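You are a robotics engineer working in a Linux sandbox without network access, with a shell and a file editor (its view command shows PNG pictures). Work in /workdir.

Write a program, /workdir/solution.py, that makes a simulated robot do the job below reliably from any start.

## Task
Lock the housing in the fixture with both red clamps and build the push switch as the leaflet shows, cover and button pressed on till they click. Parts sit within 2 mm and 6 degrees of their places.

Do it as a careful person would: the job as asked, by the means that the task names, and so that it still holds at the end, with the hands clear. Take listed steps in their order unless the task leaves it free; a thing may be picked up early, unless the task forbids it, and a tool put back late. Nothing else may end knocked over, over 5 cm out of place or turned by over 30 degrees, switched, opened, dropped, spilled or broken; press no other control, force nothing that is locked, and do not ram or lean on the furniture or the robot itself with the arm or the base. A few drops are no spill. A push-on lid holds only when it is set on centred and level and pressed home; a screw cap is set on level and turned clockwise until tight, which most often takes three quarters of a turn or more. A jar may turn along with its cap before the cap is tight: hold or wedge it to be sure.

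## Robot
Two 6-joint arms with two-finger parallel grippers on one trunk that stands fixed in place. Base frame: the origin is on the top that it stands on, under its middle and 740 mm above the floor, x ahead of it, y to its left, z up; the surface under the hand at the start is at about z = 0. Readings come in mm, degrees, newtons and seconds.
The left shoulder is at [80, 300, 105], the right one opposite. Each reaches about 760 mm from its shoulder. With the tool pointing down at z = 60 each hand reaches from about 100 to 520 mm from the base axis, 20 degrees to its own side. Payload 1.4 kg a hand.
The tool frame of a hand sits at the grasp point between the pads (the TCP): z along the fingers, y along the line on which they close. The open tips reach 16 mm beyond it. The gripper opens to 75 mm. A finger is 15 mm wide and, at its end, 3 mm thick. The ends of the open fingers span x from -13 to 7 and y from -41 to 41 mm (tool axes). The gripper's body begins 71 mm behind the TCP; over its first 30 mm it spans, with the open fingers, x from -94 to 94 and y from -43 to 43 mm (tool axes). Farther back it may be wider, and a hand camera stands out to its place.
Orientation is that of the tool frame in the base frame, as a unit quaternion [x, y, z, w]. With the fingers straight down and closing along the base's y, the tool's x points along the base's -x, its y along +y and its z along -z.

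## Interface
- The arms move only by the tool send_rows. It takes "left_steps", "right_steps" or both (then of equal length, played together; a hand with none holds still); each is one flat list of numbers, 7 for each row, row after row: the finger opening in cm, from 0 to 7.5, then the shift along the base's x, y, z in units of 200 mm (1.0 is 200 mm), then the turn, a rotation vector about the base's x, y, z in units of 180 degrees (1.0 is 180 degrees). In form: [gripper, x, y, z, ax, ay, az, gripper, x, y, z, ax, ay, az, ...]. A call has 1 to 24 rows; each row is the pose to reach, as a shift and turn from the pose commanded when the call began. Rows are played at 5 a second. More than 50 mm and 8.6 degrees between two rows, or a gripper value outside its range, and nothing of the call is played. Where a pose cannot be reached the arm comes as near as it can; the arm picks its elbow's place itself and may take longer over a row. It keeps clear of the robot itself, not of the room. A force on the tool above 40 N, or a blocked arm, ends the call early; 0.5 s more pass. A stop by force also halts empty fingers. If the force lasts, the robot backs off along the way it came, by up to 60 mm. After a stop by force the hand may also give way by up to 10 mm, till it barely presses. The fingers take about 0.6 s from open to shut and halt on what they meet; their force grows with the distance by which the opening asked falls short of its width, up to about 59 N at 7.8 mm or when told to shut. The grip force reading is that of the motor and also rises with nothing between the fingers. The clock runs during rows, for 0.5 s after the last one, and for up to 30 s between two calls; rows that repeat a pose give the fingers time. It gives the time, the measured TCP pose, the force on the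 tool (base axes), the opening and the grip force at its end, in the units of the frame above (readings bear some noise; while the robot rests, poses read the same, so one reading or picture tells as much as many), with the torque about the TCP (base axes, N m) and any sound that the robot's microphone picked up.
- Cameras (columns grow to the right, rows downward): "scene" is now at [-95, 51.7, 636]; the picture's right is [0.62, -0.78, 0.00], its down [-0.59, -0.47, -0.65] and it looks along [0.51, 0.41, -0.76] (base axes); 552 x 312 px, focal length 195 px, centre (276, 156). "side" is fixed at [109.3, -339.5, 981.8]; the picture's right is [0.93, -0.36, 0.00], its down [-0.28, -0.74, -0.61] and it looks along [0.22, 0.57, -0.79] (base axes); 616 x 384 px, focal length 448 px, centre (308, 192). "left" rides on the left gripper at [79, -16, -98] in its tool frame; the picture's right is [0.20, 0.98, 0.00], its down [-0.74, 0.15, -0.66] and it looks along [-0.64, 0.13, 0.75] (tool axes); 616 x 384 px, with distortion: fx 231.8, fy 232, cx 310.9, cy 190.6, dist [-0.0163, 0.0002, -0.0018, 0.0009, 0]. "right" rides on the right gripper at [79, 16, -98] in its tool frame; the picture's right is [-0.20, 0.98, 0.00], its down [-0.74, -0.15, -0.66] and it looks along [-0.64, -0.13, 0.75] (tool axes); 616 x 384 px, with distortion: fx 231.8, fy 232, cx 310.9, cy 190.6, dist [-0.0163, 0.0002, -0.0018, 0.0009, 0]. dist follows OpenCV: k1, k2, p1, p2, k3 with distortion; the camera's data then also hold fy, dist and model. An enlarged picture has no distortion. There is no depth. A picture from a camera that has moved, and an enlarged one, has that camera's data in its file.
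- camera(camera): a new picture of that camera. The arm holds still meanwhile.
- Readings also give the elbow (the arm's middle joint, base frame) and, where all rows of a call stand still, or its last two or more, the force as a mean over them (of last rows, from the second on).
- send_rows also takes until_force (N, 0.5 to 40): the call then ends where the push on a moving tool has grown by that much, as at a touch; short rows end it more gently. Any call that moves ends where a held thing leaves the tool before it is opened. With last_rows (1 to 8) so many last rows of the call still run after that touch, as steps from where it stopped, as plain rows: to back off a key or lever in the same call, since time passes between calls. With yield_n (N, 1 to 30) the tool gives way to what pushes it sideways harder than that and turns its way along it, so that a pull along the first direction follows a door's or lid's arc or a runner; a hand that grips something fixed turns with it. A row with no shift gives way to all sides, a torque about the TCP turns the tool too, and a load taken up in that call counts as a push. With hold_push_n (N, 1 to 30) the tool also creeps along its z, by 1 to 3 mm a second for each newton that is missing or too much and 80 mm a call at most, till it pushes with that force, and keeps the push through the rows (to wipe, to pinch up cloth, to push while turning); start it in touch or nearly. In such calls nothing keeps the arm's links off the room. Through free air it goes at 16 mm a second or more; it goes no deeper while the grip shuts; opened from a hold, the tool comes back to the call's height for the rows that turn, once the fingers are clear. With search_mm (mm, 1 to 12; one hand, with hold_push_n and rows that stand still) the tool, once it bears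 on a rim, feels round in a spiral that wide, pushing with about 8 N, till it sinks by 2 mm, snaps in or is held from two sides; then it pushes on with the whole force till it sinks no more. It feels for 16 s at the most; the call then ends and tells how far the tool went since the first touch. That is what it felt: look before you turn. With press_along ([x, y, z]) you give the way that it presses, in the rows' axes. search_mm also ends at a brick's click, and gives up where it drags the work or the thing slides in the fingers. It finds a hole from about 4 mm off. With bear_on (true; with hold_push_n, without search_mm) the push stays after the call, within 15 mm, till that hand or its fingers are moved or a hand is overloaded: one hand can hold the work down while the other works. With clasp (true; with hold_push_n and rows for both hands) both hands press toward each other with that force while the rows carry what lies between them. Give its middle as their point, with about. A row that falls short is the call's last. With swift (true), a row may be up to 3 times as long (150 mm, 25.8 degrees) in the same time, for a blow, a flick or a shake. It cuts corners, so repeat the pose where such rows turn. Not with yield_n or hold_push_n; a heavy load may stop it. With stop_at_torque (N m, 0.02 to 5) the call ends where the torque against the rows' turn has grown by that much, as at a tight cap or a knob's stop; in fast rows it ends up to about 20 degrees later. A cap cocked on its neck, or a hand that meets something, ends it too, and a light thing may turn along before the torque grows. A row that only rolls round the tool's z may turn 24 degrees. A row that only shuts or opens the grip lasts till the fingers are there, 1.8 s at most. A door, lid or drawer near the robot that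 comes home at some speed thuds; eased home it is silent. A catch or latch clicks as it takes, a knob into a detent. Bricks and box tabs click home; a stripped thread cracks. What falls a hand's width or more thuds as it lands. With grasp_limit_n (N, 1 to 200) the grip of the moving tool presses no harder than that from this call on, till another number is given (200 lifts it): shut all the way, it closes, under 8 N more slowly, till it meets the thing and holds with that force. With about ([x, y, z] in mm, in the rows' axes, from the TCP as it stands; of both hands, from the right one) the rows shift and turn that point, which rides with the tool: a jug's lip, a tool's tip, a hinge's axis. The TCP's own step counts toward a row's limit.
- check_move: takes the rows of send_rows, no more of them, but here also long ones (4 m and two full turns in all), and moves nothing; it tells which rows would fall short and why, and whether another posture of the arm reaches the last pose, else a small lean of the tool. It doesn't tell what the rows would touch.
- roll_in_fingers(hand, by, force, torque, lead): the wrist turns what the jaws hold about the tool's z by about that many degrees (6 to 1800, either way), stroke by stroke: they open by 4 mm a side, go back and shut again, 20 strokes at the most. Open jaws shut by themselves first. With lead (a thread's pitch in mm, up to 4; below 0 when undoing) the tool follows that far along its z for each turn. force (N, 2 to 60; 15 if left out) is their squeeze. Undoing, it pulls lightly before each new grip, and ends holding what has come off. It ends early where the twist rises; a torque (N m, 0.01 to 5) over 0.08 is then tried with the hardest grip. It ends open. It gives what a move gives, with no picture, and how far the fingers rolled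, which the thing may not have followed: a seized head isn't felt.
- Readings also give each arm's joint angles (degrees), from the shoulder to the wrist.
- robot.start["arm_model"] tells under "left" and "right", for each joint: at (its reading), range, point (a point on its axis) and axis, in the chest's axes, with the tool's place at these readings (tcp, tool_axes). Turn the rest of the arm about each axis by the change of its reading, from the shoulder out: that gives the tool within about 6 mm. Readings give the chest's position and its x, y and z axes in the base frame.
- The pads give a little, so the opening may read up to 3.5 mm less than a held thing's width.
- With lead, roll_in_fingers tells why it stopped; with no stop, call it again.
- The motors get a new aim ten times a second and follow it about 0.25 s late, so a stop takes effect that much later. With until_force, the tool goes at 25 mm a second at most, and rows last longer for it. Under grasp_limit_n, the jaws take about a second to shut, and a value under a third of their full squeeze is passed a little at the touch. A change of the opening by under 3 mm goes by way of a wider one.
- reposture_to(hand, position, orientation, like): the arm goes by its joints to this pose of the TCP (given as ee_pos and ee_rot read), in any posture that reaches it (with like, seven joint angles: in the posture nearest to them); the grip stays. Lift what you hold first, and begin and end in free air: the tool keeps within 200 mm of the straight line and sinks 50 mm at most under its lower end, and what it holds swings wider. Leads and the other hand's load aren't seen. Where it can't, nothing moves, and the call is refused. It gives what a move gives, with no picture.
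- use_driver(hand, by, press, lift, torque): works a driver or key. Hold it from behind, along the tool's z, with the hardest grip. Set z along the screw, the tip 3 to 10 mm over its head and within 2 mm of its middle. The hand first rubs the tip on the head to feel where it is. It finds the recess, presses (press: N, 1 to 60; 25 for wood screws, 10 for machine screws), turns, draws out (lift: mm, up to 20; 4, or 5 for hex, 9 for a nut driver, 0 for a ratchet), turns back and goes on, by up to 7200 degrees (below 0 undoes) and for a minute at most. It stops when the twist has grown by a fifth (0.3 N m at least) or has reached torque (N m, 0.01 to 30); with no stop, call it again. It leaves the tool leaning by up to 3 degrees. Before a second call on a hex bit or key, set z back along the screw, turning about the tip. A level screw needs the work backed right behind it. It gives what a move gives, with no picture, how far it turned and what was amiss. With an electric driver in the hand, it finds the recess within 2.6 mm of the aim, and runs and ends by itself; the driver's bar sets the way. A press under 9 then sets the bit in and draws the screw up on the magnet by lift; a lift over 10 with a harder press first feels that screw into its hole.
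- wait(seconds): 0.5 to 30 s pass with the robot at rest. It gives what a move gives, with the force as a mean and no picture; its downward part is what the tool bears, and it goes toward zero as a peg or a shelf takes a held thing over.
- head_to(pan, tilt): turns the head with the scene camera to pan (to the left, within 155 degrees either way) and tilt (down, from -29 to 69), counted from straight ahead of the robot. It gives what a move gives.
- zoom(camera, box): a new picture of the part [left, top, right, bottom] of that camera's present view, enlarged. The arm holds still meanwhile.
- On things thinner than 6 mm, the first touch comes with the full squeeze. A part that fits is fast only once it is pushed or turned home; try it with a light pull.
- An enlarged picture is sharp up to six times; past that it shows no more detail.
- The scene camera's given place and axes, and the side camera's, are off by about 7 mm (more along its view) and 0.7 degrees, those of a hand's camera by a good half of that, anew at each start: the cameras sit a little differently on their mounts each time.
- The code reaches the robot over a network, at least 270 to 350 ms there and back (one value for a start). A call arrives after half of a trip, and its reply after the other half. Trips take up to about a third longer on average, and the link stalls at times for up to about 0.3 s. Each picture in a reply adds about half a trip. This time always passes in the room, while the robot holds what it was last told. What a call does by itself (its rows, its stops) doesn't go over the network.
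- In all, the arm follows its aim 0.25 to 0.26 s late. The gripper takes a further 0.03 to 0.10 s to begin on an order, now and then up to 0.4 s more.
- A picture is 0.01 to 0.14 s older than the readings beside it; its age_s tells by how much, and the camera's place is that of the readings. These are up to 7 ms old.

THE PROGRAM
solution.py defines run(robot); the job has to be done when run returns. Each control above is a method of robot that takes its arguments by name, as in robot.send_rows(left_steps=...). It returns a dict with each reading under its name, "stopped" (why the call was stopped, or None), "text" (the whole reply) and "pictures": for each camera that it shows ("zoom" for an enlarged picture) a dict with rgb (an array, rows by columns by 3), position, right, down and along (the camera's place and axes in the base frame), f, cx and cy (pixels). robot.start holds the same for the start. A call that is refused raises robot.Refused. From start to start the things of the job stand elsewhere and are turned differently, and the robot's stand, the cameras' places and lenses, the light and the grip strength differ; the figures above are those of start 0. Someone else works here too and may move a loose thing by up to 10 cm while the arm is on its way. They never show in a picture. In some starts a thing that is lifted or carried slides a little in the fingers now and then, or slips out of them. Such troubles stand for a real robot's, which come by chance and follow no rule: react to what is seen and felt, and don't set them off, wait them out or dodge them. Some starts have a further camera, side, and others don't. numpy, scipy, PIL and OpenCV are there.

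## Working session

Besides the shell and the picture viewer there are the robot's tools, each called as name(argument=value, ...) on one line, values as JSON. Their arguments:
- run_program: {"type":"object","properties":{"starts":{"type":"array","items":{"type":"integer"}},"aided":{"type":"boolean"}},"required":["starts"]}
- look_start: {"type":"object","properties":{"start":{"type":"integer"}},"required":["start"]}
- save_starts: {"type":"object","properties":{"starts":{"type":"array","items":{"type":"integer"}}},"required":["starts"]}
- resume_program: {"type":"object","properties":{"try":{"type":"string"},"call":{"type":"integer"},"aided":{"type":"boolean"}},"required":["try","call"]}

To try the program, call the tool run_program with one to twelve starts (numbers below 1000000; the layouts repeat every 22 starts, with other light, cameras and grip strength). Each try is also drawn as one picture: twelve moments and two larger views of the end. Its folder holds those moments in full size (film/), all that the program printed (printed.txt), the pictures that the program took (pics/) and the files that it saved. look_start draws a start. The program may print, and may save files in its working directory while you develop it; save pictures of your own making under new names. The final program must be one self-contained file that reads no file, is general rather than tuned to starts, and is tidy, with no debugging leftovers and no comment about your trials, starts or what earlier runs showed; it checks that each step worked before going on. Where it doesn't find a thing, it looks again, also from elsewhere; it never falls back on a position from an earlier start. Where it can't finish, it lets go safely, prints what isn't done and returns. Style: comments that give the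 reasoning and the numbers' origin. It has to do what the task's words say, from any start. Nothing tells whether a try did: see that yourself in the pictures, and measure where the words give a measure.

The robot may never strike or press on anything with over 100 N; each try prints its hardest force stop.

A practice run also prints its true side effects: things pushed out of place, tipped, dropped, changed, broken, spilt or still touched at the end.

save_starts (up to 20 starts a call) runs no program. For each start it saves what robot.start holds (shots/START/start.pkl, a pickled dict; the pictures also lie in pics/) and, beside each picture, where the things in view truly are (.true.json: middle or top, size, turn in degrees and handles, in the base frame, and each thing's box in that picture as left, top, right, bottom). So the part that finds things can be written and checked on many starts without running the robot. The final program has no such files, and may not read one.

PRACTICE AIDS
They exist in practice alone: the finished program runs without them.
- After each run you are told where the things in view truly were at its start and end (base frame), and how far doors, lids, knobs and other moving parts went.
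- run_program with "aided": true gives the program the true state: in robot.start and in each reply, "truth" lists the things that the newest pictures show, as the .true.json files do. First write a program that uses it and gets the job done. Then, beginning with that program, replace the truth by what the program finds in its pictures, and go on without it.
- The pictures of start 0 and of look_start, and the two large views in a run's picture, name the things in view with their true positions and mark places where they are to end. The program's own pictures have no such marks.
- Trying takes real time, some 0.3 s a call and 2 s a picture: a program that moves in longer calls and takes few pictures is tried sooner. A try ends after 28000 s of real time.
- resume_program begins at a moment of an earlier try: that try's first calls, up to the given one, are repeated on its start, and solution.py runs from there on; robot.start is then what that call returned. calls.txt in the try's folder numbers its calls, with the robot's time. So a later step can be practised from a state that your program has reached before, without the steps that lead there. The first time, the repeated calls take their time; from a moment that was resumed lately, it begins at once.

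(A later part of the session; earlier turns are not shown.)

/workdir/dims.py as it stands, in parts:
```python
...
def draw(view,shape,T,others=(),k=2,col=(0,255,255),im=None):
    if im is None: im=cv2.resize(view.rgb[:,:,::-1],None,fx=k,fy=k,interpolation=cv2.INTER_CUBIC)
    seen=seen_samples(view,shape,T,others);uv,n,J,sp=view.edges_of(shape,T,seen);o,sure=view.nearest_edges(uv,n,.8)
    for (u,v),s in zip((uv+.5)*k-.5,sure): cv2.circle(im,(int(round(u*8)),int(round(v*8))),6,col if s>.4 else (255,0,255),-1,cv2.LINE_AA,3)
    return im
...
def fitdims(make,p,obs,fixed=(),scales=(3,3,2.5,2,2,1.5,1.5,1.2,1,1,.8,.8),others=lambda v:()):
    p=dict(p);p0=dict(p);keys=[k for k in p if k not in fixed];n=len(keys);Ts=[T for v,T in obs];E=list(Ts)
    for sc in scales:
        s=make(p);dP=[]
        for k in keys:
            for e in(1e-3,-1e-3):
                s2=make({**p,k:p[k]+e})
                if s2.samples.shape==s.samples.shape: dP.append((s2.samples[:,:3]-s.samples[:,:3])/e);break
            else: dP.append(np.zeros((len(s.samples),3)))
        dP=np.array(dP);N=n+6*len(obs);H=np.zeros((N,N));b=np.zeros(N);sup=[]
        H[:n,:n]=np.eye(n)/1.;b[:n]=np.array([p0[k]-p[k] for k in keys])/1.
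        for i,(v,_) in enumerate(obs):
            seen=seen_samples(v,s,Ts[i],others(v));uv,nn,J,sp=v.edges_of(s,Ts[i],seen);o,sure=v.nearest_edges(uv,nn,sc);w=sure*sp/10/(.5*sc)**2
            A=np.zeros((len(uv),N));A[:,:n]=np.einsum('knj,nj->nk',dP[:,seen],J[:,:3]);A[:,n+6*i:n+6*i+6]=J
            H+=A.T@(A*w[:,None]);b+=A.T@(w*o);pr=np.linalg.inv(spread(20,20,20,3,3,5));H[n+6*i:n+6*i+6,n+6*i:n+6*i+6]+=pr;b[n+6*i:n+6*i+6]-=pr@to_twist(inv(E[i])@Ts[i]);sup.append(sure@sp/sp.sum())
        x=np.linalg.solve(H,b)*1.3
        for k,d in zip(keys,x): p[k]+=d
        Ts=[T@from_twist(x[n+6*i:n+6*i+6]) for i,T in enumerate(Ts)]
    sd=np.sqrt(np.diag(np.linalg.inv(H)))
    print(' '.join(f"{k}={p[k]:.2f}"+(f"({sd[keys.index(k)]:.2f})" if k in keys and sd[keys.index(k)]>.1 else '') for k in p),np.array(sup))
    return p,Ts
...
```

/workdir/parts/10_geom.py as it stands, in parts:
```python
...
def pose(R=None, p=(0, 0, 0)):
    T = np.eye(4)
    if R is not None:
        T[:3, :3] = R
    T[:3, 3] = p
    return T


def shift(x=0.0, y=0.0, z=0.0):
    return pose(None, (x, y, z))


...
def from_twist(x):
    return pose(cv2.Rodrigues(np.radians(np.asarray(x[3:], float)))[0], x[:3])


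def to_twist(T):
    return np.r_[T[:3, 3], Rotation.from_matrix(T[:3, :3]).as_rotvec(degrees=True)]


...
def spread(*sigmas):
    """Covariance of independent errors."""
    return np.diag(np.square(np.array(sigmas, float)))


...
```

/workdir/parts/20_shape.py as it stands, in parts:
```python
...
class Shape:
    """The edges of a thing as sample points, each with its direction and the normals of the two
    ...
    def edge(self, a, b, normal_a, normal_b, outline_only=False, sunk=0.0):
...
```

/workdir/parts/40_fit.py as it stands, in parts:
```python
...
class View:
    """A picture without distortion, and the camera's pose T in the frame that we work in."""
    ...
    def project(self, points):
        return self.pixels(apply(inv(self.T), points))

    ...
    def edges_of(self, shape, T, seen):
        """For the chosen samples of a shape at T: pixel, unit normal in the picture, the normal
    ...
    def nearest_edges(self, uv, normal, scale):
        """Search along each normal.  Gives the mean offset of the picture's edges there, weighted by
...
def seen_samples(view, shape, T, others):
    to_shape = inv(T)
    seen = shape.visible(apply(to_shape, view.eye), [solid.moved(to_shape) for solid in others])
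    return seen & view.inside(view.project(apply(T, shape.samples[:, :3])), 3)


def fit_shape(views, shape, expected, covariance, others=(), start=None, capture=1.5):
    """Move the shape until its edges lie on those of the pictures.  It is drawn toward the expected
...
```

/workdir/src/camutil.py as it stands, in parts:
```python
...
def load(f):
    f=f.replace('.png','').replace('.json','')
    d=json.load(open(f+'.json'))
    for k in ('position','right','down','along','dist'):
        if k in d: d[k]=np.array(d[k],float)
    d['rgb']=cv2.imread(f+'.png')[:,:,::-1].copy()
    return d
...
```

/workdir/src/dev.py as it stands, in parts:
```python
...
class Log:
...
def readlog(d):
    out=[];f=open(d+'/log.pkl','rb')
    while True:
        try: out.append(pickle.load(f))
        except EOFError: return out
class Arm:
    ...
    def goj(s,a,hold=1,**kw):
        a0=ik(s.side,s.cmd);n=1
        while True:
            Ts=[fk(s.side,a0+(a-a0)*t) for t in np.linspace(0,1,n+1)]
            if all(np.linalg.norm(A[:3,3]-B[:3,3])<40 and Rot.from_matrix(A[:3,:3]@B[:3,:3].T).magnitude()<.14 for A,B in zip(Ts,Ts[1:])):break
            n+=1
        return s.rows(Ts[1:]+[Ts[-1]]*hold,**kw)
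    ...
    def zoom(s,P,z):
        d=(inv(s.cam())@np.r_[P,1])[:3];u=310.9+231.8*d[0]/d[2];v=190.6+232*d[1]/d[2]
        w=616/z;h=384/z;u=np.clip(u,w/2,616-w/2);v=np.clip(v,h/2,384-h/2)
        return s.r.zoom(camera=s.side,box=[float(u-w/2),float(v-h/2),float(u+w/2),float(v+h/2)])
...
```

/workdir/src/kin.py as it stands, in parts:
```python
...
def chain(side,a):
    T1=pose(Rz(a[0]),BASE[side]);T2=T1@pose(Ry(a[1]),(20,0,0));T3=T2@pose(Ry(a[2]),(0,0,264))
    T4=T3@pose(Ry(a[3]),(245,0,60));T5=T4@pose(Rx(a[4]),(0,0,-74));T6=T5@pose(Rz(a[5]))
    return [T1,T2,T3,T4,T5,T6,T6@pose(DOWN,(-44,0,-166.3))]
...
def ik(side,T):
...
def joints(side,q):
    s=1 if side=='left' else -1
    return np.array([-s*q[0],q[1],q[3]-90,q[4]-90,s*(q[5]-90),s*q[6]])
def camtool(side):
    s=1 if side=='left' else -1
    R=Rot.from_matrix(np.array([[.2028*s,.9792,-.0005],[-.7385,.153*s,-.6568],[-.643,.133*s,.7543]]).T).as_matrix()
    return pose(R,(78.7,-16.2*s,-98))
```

View /workdir/v/a.png

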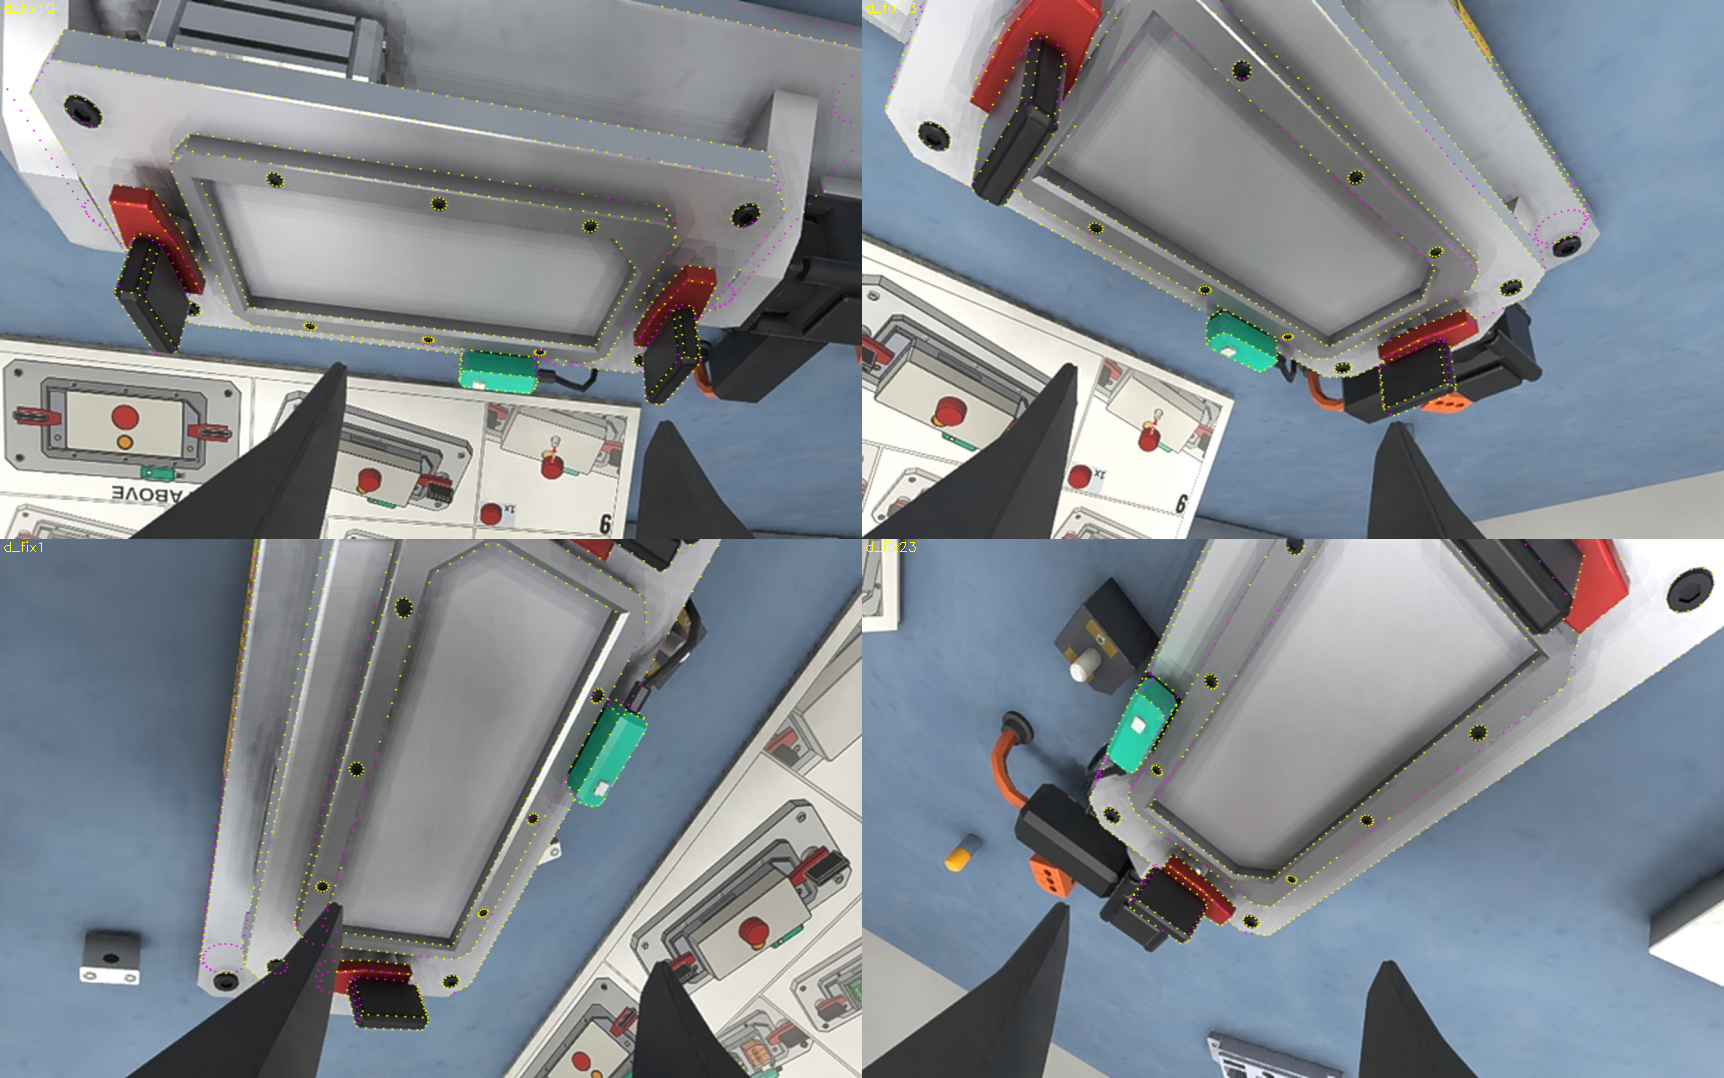

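```bash
cd /workdir && cat > stiff.py <<'E'
import sys;sys.path.insert(0,'src')
from dev import *
np.set_printoptions(precision=2,suppress=True,linewidth=170)
ax=[2,1,1,1,0,2]
def jac(a):
    C=chain('left',a);p=C[-1][:3,3]
    return np.array([np.r_[np.cross(C[j][:3,ax[j]],p-C[j][:3,3])/1000,C[j][:3,ax[j]]] for j in range(6)])
D=[];Tq=[];A=[]
for d in ('runs/009_start0','runs/010_start0','runs/007_start0'):
  for n,k,r in readlog(d):
    if n=='start': cmd=pose(Rot.from_quat(r['left_ee_rot']).as_matrix(),r['left_ee_pos'])
    if n=='send_rows' and 'left_steps' in k:
        row=np.array(k['left_steps'][-6:]);cmd=pose(Rot.from_rotvec(row[3:]*np.pi).as_matrix()@cmd[:3,:3],cmd[:3,3]+row[:3]*200)
        a=joints('left',r['left_joint angles']);ac=ik('left',cmd)
        D.append(ac-a);Tq.append(jac(a)@np.r_[r['left_wrist_force'],r['left_torque']]);A.append(a);last=r
D=np.array(D);Tq=np.array(Tq);print(len(D));print(last['text']);print(last.keys())
for j in range(6):
    X=np.c_[D[:,j],np.ones(len(D))];c=np.linalg.lstsq(X,Tq[:,j],rcond=None)[0];print(j,c,'kp',c[0]*57.3,'res',np.std(Tq[:,j]-X@c),'deg',np.std(Tq[:,j]-X@c)/c[0], D[:,j].min(),D[:,j].max())
for i in range(0,len(D),6): print(A[i],D[i],Tq[i])
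E
python3 stiff.py; grep -h -A12 '"green' shots/16/pics/000_scene.true.json | head -c 0; python3 -c "
import json
for t in json.load(open('/workdir/shots/16/pics/000_scene.true.json'))['things']: print(t)" | cut -c1-220
```

```text
163
clock: 62.3
left_ee_pos: [327.9, 206.9, 189.6]
left_ee_rot: [-0.694, 0.706, -0.115, 0.087]
left_wrist_force: [4.4, 0.5, 3.8]
left_torque: [-0.03, 0.07, -0.09]
left_opening: 75.1
left_gripper_force: 0.0
left_joint angles: [10.7, -13.3, 0.0, 104.1, 72.7, 90.6, 99.6]
left_elbow: [22.5, 308.9, 364.8]
right_ee_pos: [306.4, -295.5, 128.1]
right_ee_rot: [0.002, 1.0, 0.005, 0.0]
right_wrist_force: [0.4, -0.2, -0.6]
right_torque: [-0.01, 0.01, 0.03]
right_opening: 74.8
right_gripper_force: 0.1
right_joint angles: [0.5, 3.9, 0.0, 99.8, 76.2, 89.4, 0.7]
right_elbow: [99.1, -298.6, 369.0]
left joints allow a turn about the tool's z of: [230.0, -10.0]
chest position: [0.0, -0.2, 105.0]
chest axes: [[1.0, 0.0, 0.0], [0.0, 1.0, 0.0], [0.0, 0.0, 1.0]]
head pan, tilt: [38.5, 49.2]
dict_keys(['stopped', 'text', 'clock', 'left_ee_pos', 'left_ee_rot', 'left_wrist_force', 'left_torque', 'left_opening', 'left_gripper_force', 'left_joint angles', 'left_elbow', 'right_ee_pos', 'right_ee_rot', 'right_wrist_force', 'right_torque', 'right_opening', 'right_gripper_force', 'right_joint angles', 'right_elbow', "left joints allow a turn about the tool's z of", 'chest position', 'chest axes', 'head pan, tilt', 'truth', 'pictures'])
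0 [-0.    0.01] kp -0.10159016165539145 res 0.3435210332054827 deg -193.7565102952027 -13.681890624066504 121.9469560115869
1 [-0.01  0.11] kp -0.44198824957553107 res 0.7893168675908397 deg -102.32818758505515 -14.913987957219451 29.106481225387995
2 [0.   0.02] kp 0.20161169588482955 res 1.627525014811666 deg 462.55839939951454 -25.272550130077292 35.93113595719285
3 [-0.01  0.  ] kp -0.4095496091481477 res 1.12939341276337 deg -158.0131957296822 -35.71093025829957 20.012854254375483
4 [0. 0.] kp 0.22977059142305983 res 0.20365122591240795 deg 50.78637423749021 -47.018343320376815 12.612362719888868
5 [ 0. -0.] kp 0.02124248819182801 res 0.14779582076071468 deg 398.6680116337248 -20.385730019630977 98.6963849990337
[ -0.6  14.3 -10.   -4.8  -0.6   0.8] [-0.26 -0.07  0.54  0.03  0.6   0.06] [ 0.37 -0.77 -1.64 -0.95  0.06  0.01]
[-19.2  23.5 -24.3  -7.9  -1.  -24.2] [ 0.17  0.13 -0.94 -0.58  0.42  0.27] [ 0.41  1.02  1.78  1.22  0.05 -0.02]
[-19.5  22.7 -23.2  -7.7  -0.9 -26. ] [ 0.    0.51  0.03  0.41 -0.35  0.09] [ 0.07 -0.37 -0.78 -0.58  0.12 -0.01]
[-19.2  25.1 -24.1  -6.7  -2.7 -23.9] [ 0.09  0.22 -0.58  0.09 -0.05  0.49] [0.14 1.28 2.4  1.56 0.02 0.03]
[-19.8  24.1 -25.9  -7.5  -1.  -23.9] [-0.34 -1.54 -0.29 -0.34  0.69 -0.41] [ 0.04  0.8  -0.06 -0.66 -0.11 -0.01]
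[-20.2  23.6 -25.5  -7.3  -1.6 -26.6] [ 0.05  0.94  0.72  0.56 -0.29 -0.43] [ 0.05 -1.05 -0.64  0.05  0.08  0.07]
[-19.1  24.7 -22.3  -4.6  -0.8 -26.5] [0.2  0.55 0.23 0.85 0.84 0.88] [-0.25 -1.07 -1.46 -0.73 -0.07 -0.12]
[-19.   23.3 -22.8  -3.9  -1.8 -24.9] [-0.19 -1.11 -0.73  0.42 -0.43 -0.03] [-0.24  0.78  0.51 -0.13 -0.15  0.08]
[-18.9  23.2 -25.2  -6.5  -3.9 -26.6] [ 0.33  0.1  -0.72 -0.34 -0.5  -0.64] [-0.32 -0.16 -0.24 -0.09 -0.13  0.09]
[-18.7  23.1 -24.6  -7.8  -4.5 -25.9] [0.05 0.69 0.24 0.14 0.83 0.73] [-0.   -0.36 -0.58 -0.37 -0.   -0.13]
[-19.5  24.1 -23.9  -7.2  -4.2 -24.3] [-0.5   0.45 -0.48 -0.62  0.69  0.49] [0.6  1.28 2.75 2.02 0.16 0.03]
[ 29.6  12.   -1.3 -10.   -0.4  -0.2] [ 0.62 -1.06  0.46 -0.1   0.4  -0.02] [-0.07 -0.21 -1.12 -0.82 -0.08 -0.04]
[ -37.6  -44.5   40.3 -100.6  -32.9  -44.1] [-0.3  -0.04  0.57  0.71  0.45 -0.53] [ 0.98 -0.19 -0.98 -0.55  0.55 -0.16]
[-55.3 -56.5  52.  -27.1  19.1 -24.7] [12.58 16.04 -6.72  0.96  7.71 38.81] [-0.4  -0.25 -0.86 -0.19 -0.41  0.18]
[-39.2 -57.8  54.  -26.9   7.7 -30.8] [ 69.78   1.92  -0.87   3.27 -18.5   98.7 ] [-0.2   0.44  1.61  0.83 -0.38  0.1 ]
[-103.5  -66.6   57.8  -24.9   46.   -48.3] [ 14.01   9.67   9.   -20.5   -7.09  -1.3 ] [ 0.02  0.06 -0.35 -0.08  0.19 -0.17]
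[-45.2 -44.4  35.1  -9.6  21.7 102.3] [  2.04  -9.    17.25 -18.48  -4.15   2.57] [-0.44  0.35  1.39  0.76 -0.64 -0.11]
[-78.3 -15.7  17.8 -29.1   5.6 -93.7] [-1.63  9.74  1.2  -7.03  5.76  9.35] [ 0.    0.54  0.9   0.48 -0.14  0.12]
[-53.2  -4.6   4.7 -25.2  -4.9  79.9] [  2.85  -1.94  17.54 -22.35  -7.24   6.08] [ 0.15  0.55  1.1   0.7   0.2  -0.18]
[ 31.7  33.6 -57.7 -13.5   2.4 -65.9] [-3.22  2.07  5.35 -0.55  3.27 10.85] [-0.3  -0.95 -1.69 -1.79 -0.02 -0.34]
[ 25.7  14.2 -23.1 -40.4  22.8  18. ] [ 0.86 -3.64 13.82 -9.4  -7.57  8.23] [-0.26  0.76  0.48  0.12 -0.19  0.01]
[ 22.2  18.6 -26.  -17.5  33.2  93.4] [  4.87 -14.21  34.43 -35.61 -14.73  12.88] [ 0.38  1.34  1.07  0.38 -0.04 -0.15]
[-20.3  13.8 -38.2  -3.9  19.   51.7] [  9.46  -5.82  21.71 -11.72 -14.3   35.61] [ 0.52 -0.01 -0.03 -0.    0.19 -0.08]
[-30.2 -13.5  27.  -39.6   7.  -92.7] [-0.32 -0.75  1.06 -1.15  1.53  0.89] [-0.04 -0.78 -2.2  -1.24  0.18 -0.32]
[-22.2 -18.6  18.1 -25.9  -1.1 -50.2] [-0.34  0.37  0.84 -1.29  1.4   1.33] [-0.08 -0.79 -1.45 -0.56  0.05 -0.18]
[ -5.   -1.3   7.2 -26.6  -7.9  -9.1] [-0.01  1.18 -1.47  1.06 -0.99 -0.98] [-0.19  0.83  2.38  1.5  -0.01  0.13]
[-21.3   1.3   0.4 -12.5  16.9  59.8] [-0.15 -1.27  1.15  0.66  1.29  1.12] [-0.02 -0.69 -1.62 -0.99 -0.01  0.06]
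[-10.7 -13.3  14.1 -17.3   0.6  99.6] [-0.25 -0.67  0.56 -0.37  1.07  0.85] [ 0.45 -0.57 -1.89 -1.19  0.05  0.16]
{'name': 'long switch housing', 'centre': [331.0, 396.0, 11.0], 'size': [132.0, 56.0, 22.0], 'yaw': 20.0, 'tilt': 0, 'foot_top_z': [0.0, 22.0], 'box': [151, 125, 173, 158]}
{'name': 'orange mains terminal', 'centre': [547.0, 194.0, 13.0], 'size': [22.0, 29.0, 25.0], 'yaw': -17.0, 'tilt': 0, 'foot_top_z': [0.0, 25.0], 'box': [216, 91, 226, 99]}
{'name': 'green load terminal', 'centre': [381.0, 85.0, 15.0], 'size': [22.0, 29.0, 25.0], 'yaw': -103.0, 'tilt': 90, 'foot_top_z': [0.0, 29.0], 'box': [242, 120, 250, 130]}
{'name': 'contact unit', 'centre': [518.0, 344.0, 20.0], 'size': [26.0, 29.0, 39.0], 'yaw': -15.0, 'tilt': 0, 'foot_top_z': [0.0, 39.0], 'box': [179, 97, 190, 106]}
{'name': 'cord grip', 'centre': [211.0, 219.0, 12.0], 'size': [22.0, 9.0, 24.0], 'yaw': -107.0, 'tilt': 0, 'foot_top_z': [0.0, 24.0], 'box': [202, 164, 210, 170]}
{'name': 'cord grip', 'centre': [193.0, 120.0, 12.0], 'size': [22.0, 9.0, 24.0], 'yaw': 23.0, 'tilt': 0, 'foot_top_z': [0.0, 24.0]}
{'name': 'pilot lamp', 'centre': [460.0, 264.0, 16.0], 'size': [12.0, 12.0, 32.0], 'yaw': 93.0, 'tilt': 0, 'foot_top_z': [0.0, 32.0]}
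{'name': 'switch cover', 'centre': [153.0, -112.0, 10.0], 'size': [104.0, 56.0, 19.0], 'yaw': -108.0, 'tilt': 0, 'foot_top_z': [0.0, 19.0], 'box': [287, 167, 321, 191]}
{'name': 'button cap', 'centre': [182.0, -236.0, 8.0], 'size': [24.0, 24.0, 15.0], 'yaw': -148.0, 'tilt': 0, 'foot_top_z': [0.0, 15.0], 'box': [335, 166, 343, 173]}
{'name': 'left swing clamp', 'centre': [371.0, 199.0, 83.0], 'handles': [[373.0, 197.0, 91.0]], 'moves': 'turns', 'axis': [0.0, 0.0, 1.0], 'pivot': [373.0, 197.0, 71.0], 'now': 0.0, 'shut_open': [90.0, 0.0], 'box': [205,
{'name': 'leaflet', 'centre': [449.0, -127.0, 133.0], 'size': [420.0, 193.0, 265.0], 'yaw': -103.0, 'tilt': 0, 'foot_top_z': [0.0, 265.0], 'box': [243, 33, 368, 138]}
{'name': 'right swing clamp', 'centre': [253.0, 82.0, 83.0], 'handles': [[255.0, 80.0, 91.0]], 'moves': 'turns', 'axis': [0.0, 0.0, -1.0], 'pivot': [256.0, 79.0, 71.0], 'now': 0.0, 'shut_open': [90.0, 0.0], 'box': [237, 
```

```bash
cd /workdir && sed -i "s/for d in ('runs\/009_start0','runs\/010_start0','runs\/007_start0')/for d in ('runs\/009_start0','runs\/007_start0')/; s/^for i in range(0,len(D),6).*//" stiff.py && cat >> stiff.py <<'E'
X=np.c_[D,np.ones(len(D))];c=np.linalg.lstsq(X,Tq,rcond=None)[0];print(c.T,np.std(Tq-X@c,0))
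X=np.c_[Tq,np.ones(len(D))];c=np.linalg.lstsq(X,D,rcond=None)[0];print(c.T,np.std(D-X@c,0))
E
python3 stiff.py | tail -22; python3 - <<'E'
import json,glob
for s in range(22):
    T={}
    for f in glob.glob(f'/workdir/shots/{s}/pics/*.true.json'):
        for t in json.load(open(f))['things']:
            T[(t['name'],tuple(t['centre']))]=t
    for t in T.values():
        if t.get('tilt') or t.get('foot_top_z',[0])[0]: print(s,t)
    print(s,len(T),end='; ')
E
```

```text
chest position: [0.0, -0.2, 105.0]
chest axes: [[1.0, 0.0, 0.0], [0.0, 1.0, 0.0], [0.0, 0.0, 1.0]]
head pan, tilt: [38.5, 49.2]
dict_keys(['stopped', 'text', 'clock', 'left_ee_pos', 'left_ee_rot', 'left_wrist_force', 'left_torque', 'left_opening', 'left_gripper_force', 'left_joint angles', 'left_elbow', 'right_ee_pos', 'right_ee_rot', 'right_wrist_force', 'right_torque', 'right_opening', 'right_gripper_force', 'right_joint angles', 'right_elbow', "left joints allow a turn about the tool's z of", 'chest position', 'chest axes', 'head pan, tilt', 'truth', 'pictures'])
0 [-0.46  0.03] kp -26.60576666118859 res 0.25815828978256883 deg -0.5559873614211557 -0.5153861004875004 0.7213796807316726
1 [0.09 0.08] kp 5.010870678381809 res 0.810012980043773 deg 9.262610579185184 -1.7159167444767753 1.7771576213945508
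2 [-1.94 -0.31] kp -110.98935906706824 res 1.0000946576394674 deg -0.5163145761398007 -2.225889296992335 1.152000540784016
3 [ 0.28 -0.12] kp 15.972832228499971 res 1.1829792092415277 deg 4.243750120194262 -1.2864264444872653 1.3582652736537213
4 [ 0.02 -0.01] kp 1.2491896753779033 res 0.13830878372017028 deg 6.3441873266910145 -1.3923420580119839 1.5313880031710596
5 [-0.06  0.  ] kp -3.159550241817394 res 0.12321732588132615 deg -2.2346069005501326 -1.3029069871350032 1.3289252955581645
[[-0.44 -0.02 -0.01  0.07  0.05 -0.05  0.03]
 [-0.16 -0.21 -1.02 -0.26 -0.22  0.19 -0.05]
 [-0.48  0.43 -1.69 -0.47 -0.62  0.49 -0.19]
 [-0.28  0.6  -0.9  -0.43 -0.45  0.37 -0.1 ]
 [-0.22  0.01  0.04 -0.   -0.03  0.01  0.01]
 [-0.02  0.01 -0.04  0.01 -0.03 -0.04 -0.  ]] [0.25 0.41 0.85 0.6  0.12 0.11]
[[-0.34  0.12 -0.18  0.18 -0.56 -0.14  0.05]
 [ 0.14 -1.81  1.02  0.   -0.47 -0.29  0.1 ]
 [-0.12  0.3  -1.09  0.94  0.53 -0.24 -0.14]
 [ 0.27 -2.    2.26 -2.06 -0.39  0.66  0.18]
 [ 1.18  0.49 -0.8   0.75 -2.12 -2.68  0.01]
 [ 0.41 -0.03 -0.39  0.68 -1.47 -2.4   0.11]] [0.26 0.36 0.36 0.46 0.58 0.56]
0 12; 1 12; 2 11; 3 11; 4 11; 5 12; 6 11; 7 11; 8 12; 9 12; 10 12; 11 12; 12 12; 13 12; 14 11; 15 12; 16 {'name': 'green load terminal', 'centre': [381.0, 85.0, 15.0], 'size': [22.0, 29.0, 25.0], 'yaw': -103.0, 'tilt': 90, 'foot_top_z': [0.0, 29.0], 'box': [8, 18, 19, 28]}
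16 12; 17 12; 18 12; 19 12; 20 12; 21 12; 
```

```bash
cd /workdir
python3 - <<'E'
import sys;sys.path.insert(0,'src')
from dev import *
import cv2
Z=[r['pictures']['zoom'] for n,k,r in readlog('runs/009_start0') if n=='zoom']
print(len(Z));ims=[]
for p in (Z[60],Z[62],Z[63],Z[65]):
    im=(255*(p['rgb'][:,:,::-1]/255.)**.55).astype('uint8');ims.append(cv2.resize(im,None,fx=1.3,fy=1.3,interpolation=cv2.INTER_CUBIC));print(p['f'],p['cx'],p['cy'])
cv2.imwrite('v/a.png',np.vstack([np.hstack(ims[:2]),np.hstack(ims[2:])]))
E
```

```text
68
458.5 308.9 205.6
458.5 308.9 205.6
458.5 308.9 205.6
458.5 308.9 205.6
```

View /workdir/v/a.png

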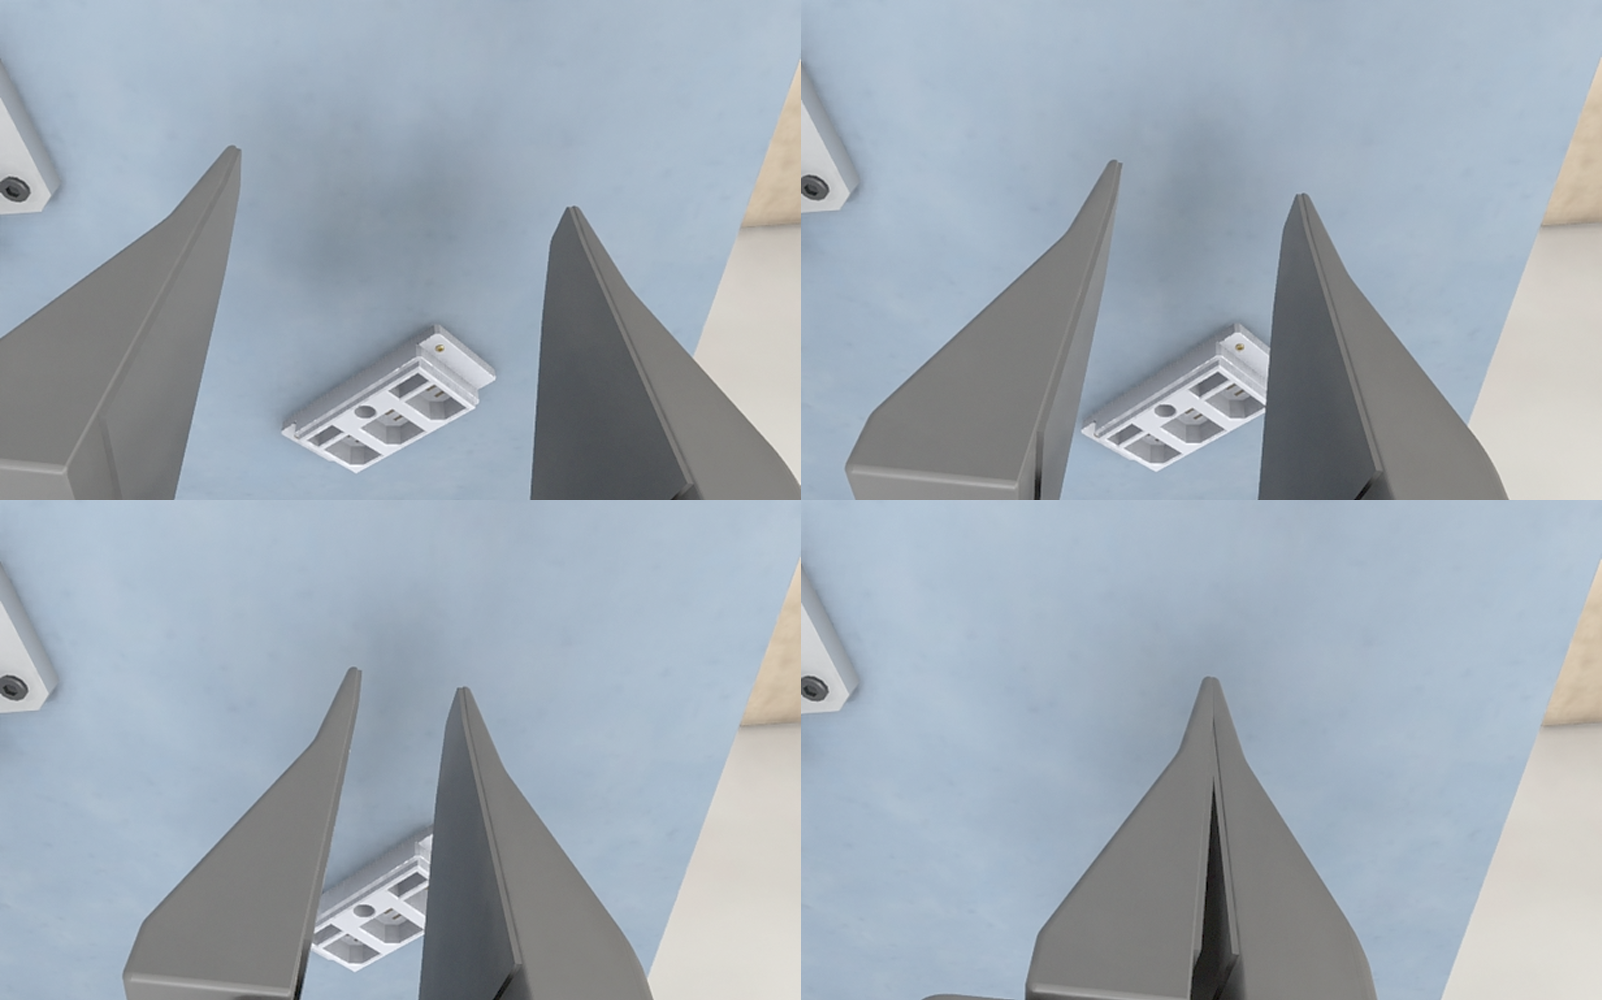

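```bash
cd /workdir && cat > dimsfinger.py <<'E'
from dims import *
import pickle
from kin import camtool
from dev import readlog
from scipy.optimize import least_squares
Z=[r['pictures']['zoom'] for n,k,r in readlog('runs/009_start0') if n=='zoom']
V=[View(p) for p in Z[60:66]];OP=[75,56,40,22,10,0]
M0=camtool('left')@from_twist([-.09,2.09,-2.56,-.44,-.11,-.24])
for v in V: v.T=M0
pts=dict(tip=[(75,-1,234,146),(75,1,574,207),(40,-1,315,160),(40,1,502,194),(22,-1,355,167),(22,1,463,187)],
 kink=[(75,-1,171,216),(75,1,635,293),(40,-1,268,233),(40,1,548,275),(22,-1,316,239),(22,1,506,268),(0,-1,381,252),(0,1,446,256)],
 base=[(75,1,785,462),(40,-1,72,413),(40,1,690,450),(22,-1,143,422),(22,1,640,445),(0,-1,237,434),(0,1,563,445)],
 back=[(75,1,551,242),(40,1,483,227),(22,1,446,221),(75,-1,241,185)])
for k,L in pts.items():
    r=least_squares(lambda x:np.concatenate([V[0].project(np.array([x[0],s*(o/2+x[1])+x[3],x[2]]))-(np.array([u,v])+.5)/1.3+.5 for o,s,u,v in L]),[0,0,0,0.]);print(k,r.x,np.abs(r.fun).max())
def finger(p,opening):
    s=Shape(1.0)
    for y in(-1,1):
        P={k:np.array([p[k+'x'],y*(opening/2+p[k+'y']),p[k+'z']]) for k in 'ABCDEF'}
        out=np.array([0,y,0.]);front=np.array([1.,0,0])
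        s.edge(P['A'],P['B'],front,front);s.edge(P['B'],P['C'],front,front)
        s.edge(P['A'],P['D'],front,front)
        s.edge(P['D'],P['E'],-out,-out);s.edge(P['E'],P['F'],-out,-out)
    return s
E
python3 dimsfinger.py; python3 - <<'E'
import sys;sys.path.insert(0,'/workdir/src')
from dev import *
import cv2
Z=[r['pictures']['zoom'] for n,k,r in readlog('/workdir/runs/009_start0') if n=='zoom']
print([(p['f'],p['rgb'].shape) for p in Z[66:]])
ims=[cv2.resize((255*(p['rgb'][y:y+110,x:x+110,::-1]/255.)**.55).astype('uint8'),None,fx=4.5,fy=4.5,interpolation=cv2.INTER_CUBIC) for p,x,y in ((Z[60],110,100),(Z[60],400,140),(Z[65],260,120))]
cv2.imwrite('/workdir/v/a.png',np.hstack(ims))
E
```

```text
tip [ 7.26  1.4  11.93  0.27] 0.5390679787159343
kink [  9.42   6.43 -17.34   0.21] 3.2752922618549007
base [  6.35  24.03 -53.59  -1.02] 15.649211080925852
back [-3.08 -0.19 12.01  0.47] 1.9211161672591572
[(682.8, (312, 552, 3)), (1345.4, (384, 616, 3))]
```

View /workdir/v/a.png

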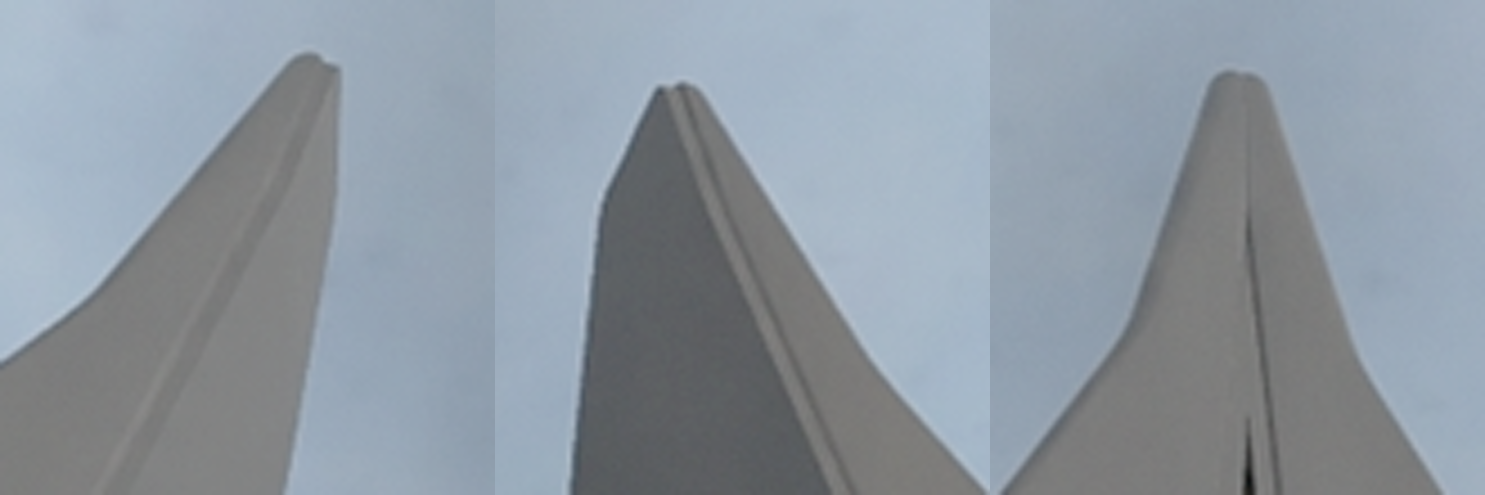

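```bash
cd /workdir && cat > dimsfinger.py <<'E'
from dims import *
import pickle
from kin import camtool
from dev import readlog
Z=[r['pictures']['zoom'] for n,k,r in readlog('runs/009_start0') if n=='zoom']
V=[View(p) for p in Z[60:66]];OP=[75,56,40,22,10,0]
M0=camtool('left')@from_twist([-.09,2.09,-2.56,-.44,-.11,-.24])
for v in V: v.T=M0
def finger(p,opening):
    s=Shape(1.0)
    for y in(-1,1):
        P={k:np.array([p[k+'x'],y*(opening/2+p.get(k+'y',0))+p['y0'],p[k+'z']]) for k in 'ABDEFG'}
        out=np.array([0,y,0.]);front=np.array([1.,0,0])
        s.edge(P['A'],P['B'],front,front);s.edge(P['A'],P['G'],front,front)
        if opening>30: s.edge(P['D'],P['E'],-out,-out);s.edge(P['E'],P['F'],-out,-out)
    return s
p=dict(Ax=7.3,Ay=2.5,Az=11.5,Bx=8,By=6,Bz=-12,Gx=7.3,Gy=.8,Gz=12,Dx=7,Dz=11.6,Ex=-3,Ez=12,Fx=-25,Fz=-13,y0=.27)
for sc in (5,4,3,3,2,2,1.5,1.5,1,1,.8,.8,.8):
    keys=list(p);H=np.eye(len(keys))*4.;b=np.zeros(len(keys));sup=[]
    for v,o in zip(V[:4],OP):
        s=finger(p,o);seen=seen_samples(v,s,np.eye(4),());uv,n,J,sp=v.edges_of(s,np.eye(4),seen);off,sure=v.nearest_edges(uv,n,sc);w=sure*sp/10/(.5*sc)**2
        dP=np.array([(finger({**p,k:p[k]+1e-5},o).samples[:,:3]-s.samples[:,:3])/1e-5 for k in keys]);A=np.einsum('knj,nj->nk',dP[:,seen],J[:,:3])
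        H+=A.T@(A*w[:,None]);b+=A.T@(w*off);sup.append(sure@sp/sp.sum())
    for k,d in zip(keys,np.linalg.solve(H,b)): p[k]+=d
print({k:round(v,2) for k,v in p.items()},np.array(sup))
cv2.imwrite('v/a.png',np.hstack([draw(V[i],finger(p,OP[i]),np.eye(4),k=2)[180:600,200:1100] for i in (0,2)]))
out=[];p['y0']=0
for st in range(26):
    d=pickle.load(open(f'shots/{st}/start.pkl','rb'))
    for side in('left','right'):
        v=View(d['pictures'][side]);v.T=camtool(side);s=finger(p,d[side+'_opening'])
        fs=[fit_shape([v],s,np.eye(4),spread(5,5,5,.3,.3,.3),start=shift(x,y,z),capture=2) for x in(-3,3) for y in(-3,3) for z in (0,6)];f=max(fs,key=lambda f:f.support)
        out.append(np.r_[to_twist(f.T),f.support])
out=np.array(out);print(out[:8]);g=out[:,6]>.75;print(g.sum(),out[g].mean(0),out[g].std(0))
for i in (0,1): o=out[i::2];print(o[o[:,6]>.75].mean(0))
E
python3 dimsfinger.py
```

```text
{'Ax': np.float64(6.92), 'Ay': np.float64(2.82), 'Az': np.float64(12.46), 'Bx': np.float64(7.01), 'By': np.float64(7.14), 'Bz': np.float64(-11.84), 'Gx': np.float64(7.5), 'Gy': np.float64(0.94), 'Gz': np.float64(11.83), 'Dx': np.float64(7.08), 'Dz': np.float64(12.75), 'Ex': np.float64(-4.86), 'Ez': np.float64(12.6), 'Fx': np.float64(-24.93), 'Fz': np.float64(-13.06), 'y0': np.float64(0.35)} [0.91 0.91 0.95 0.95]
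[[ 0.6   0.56  3.83 -0.01  0.04  0.03  0.92]
 [-1.07 -5.32  3.32 -0.01  0.03 -0.04  0.92]
 [-2.81  3.56  4.16 -0.08  0.02  0.08  0.94]
 [ 2.05  2.45  1.68  0.09 -0.   -0.13  0.92]
 [-5.02  4.22 11.23  0.01  0.02  0.02  0.88]
 [-3.84 -0.28  4.34  0.03  0.01 -0.08  0.92]
 [-3.37  3.86  5.4   0.21  0.01 -0.15  0.95]
 [-0.09 -3.07 -0.53  0.14  0.02 -0.16  0.89]]
52 [-0.85  0.33  2.09  0.    0.01 -0.01  0.92] [3.25 2.63 4.09 0.1  0.01 0.1  0.04]
[-0.72  0.68  1.95 -0.02  0.01  0.04  0.92]
[-0.98 -0.02  2.23  0.03  0.02 -0.07  0.91]
```

View /workdir/v/a.png

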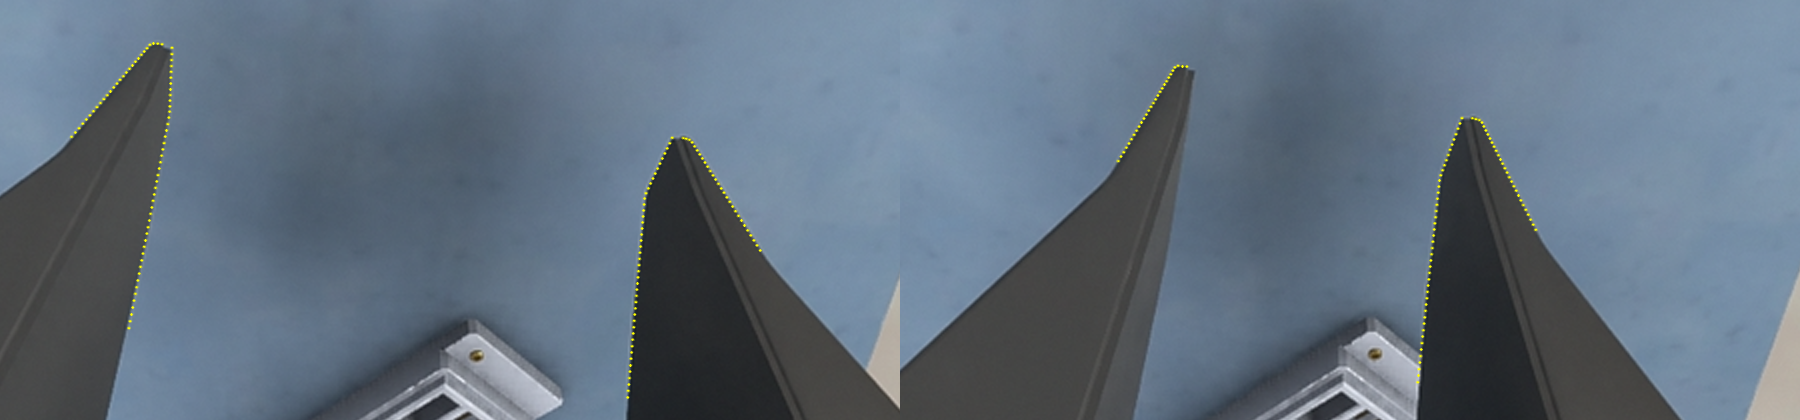

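```bash
cd /workdir
cat > solution.py <<'E'
import sys;sys.path.insert(0,'/workdir/src')
from dev import *
np.set_printoptions(precision=1,suppress=True,linewidth=170)
def run(robot):
    robot=Log(robot);t=time.time()
    for side in('left','right'):
        A=Arm(robot,side);A.goj(np.array([0,-60,52,-30,0,0.]));print(A.a)
    robot.head_to(pan=0,tilt=62)
    pic=robot.camera(camera='scene')['pictures']['scene'];H,W=pic['rgb'].shape[:2]
    for j in range(3):
        for i in range(3): robot.zoom(camera='scene',box=[W*i/3,H*j/3,W*(i+1)/3,H*(j+1)/3])
    robot.zoom(camera='left',box=[154,96,462,288])
    print(time.time()-t)
E
```

```text
(no output)
```

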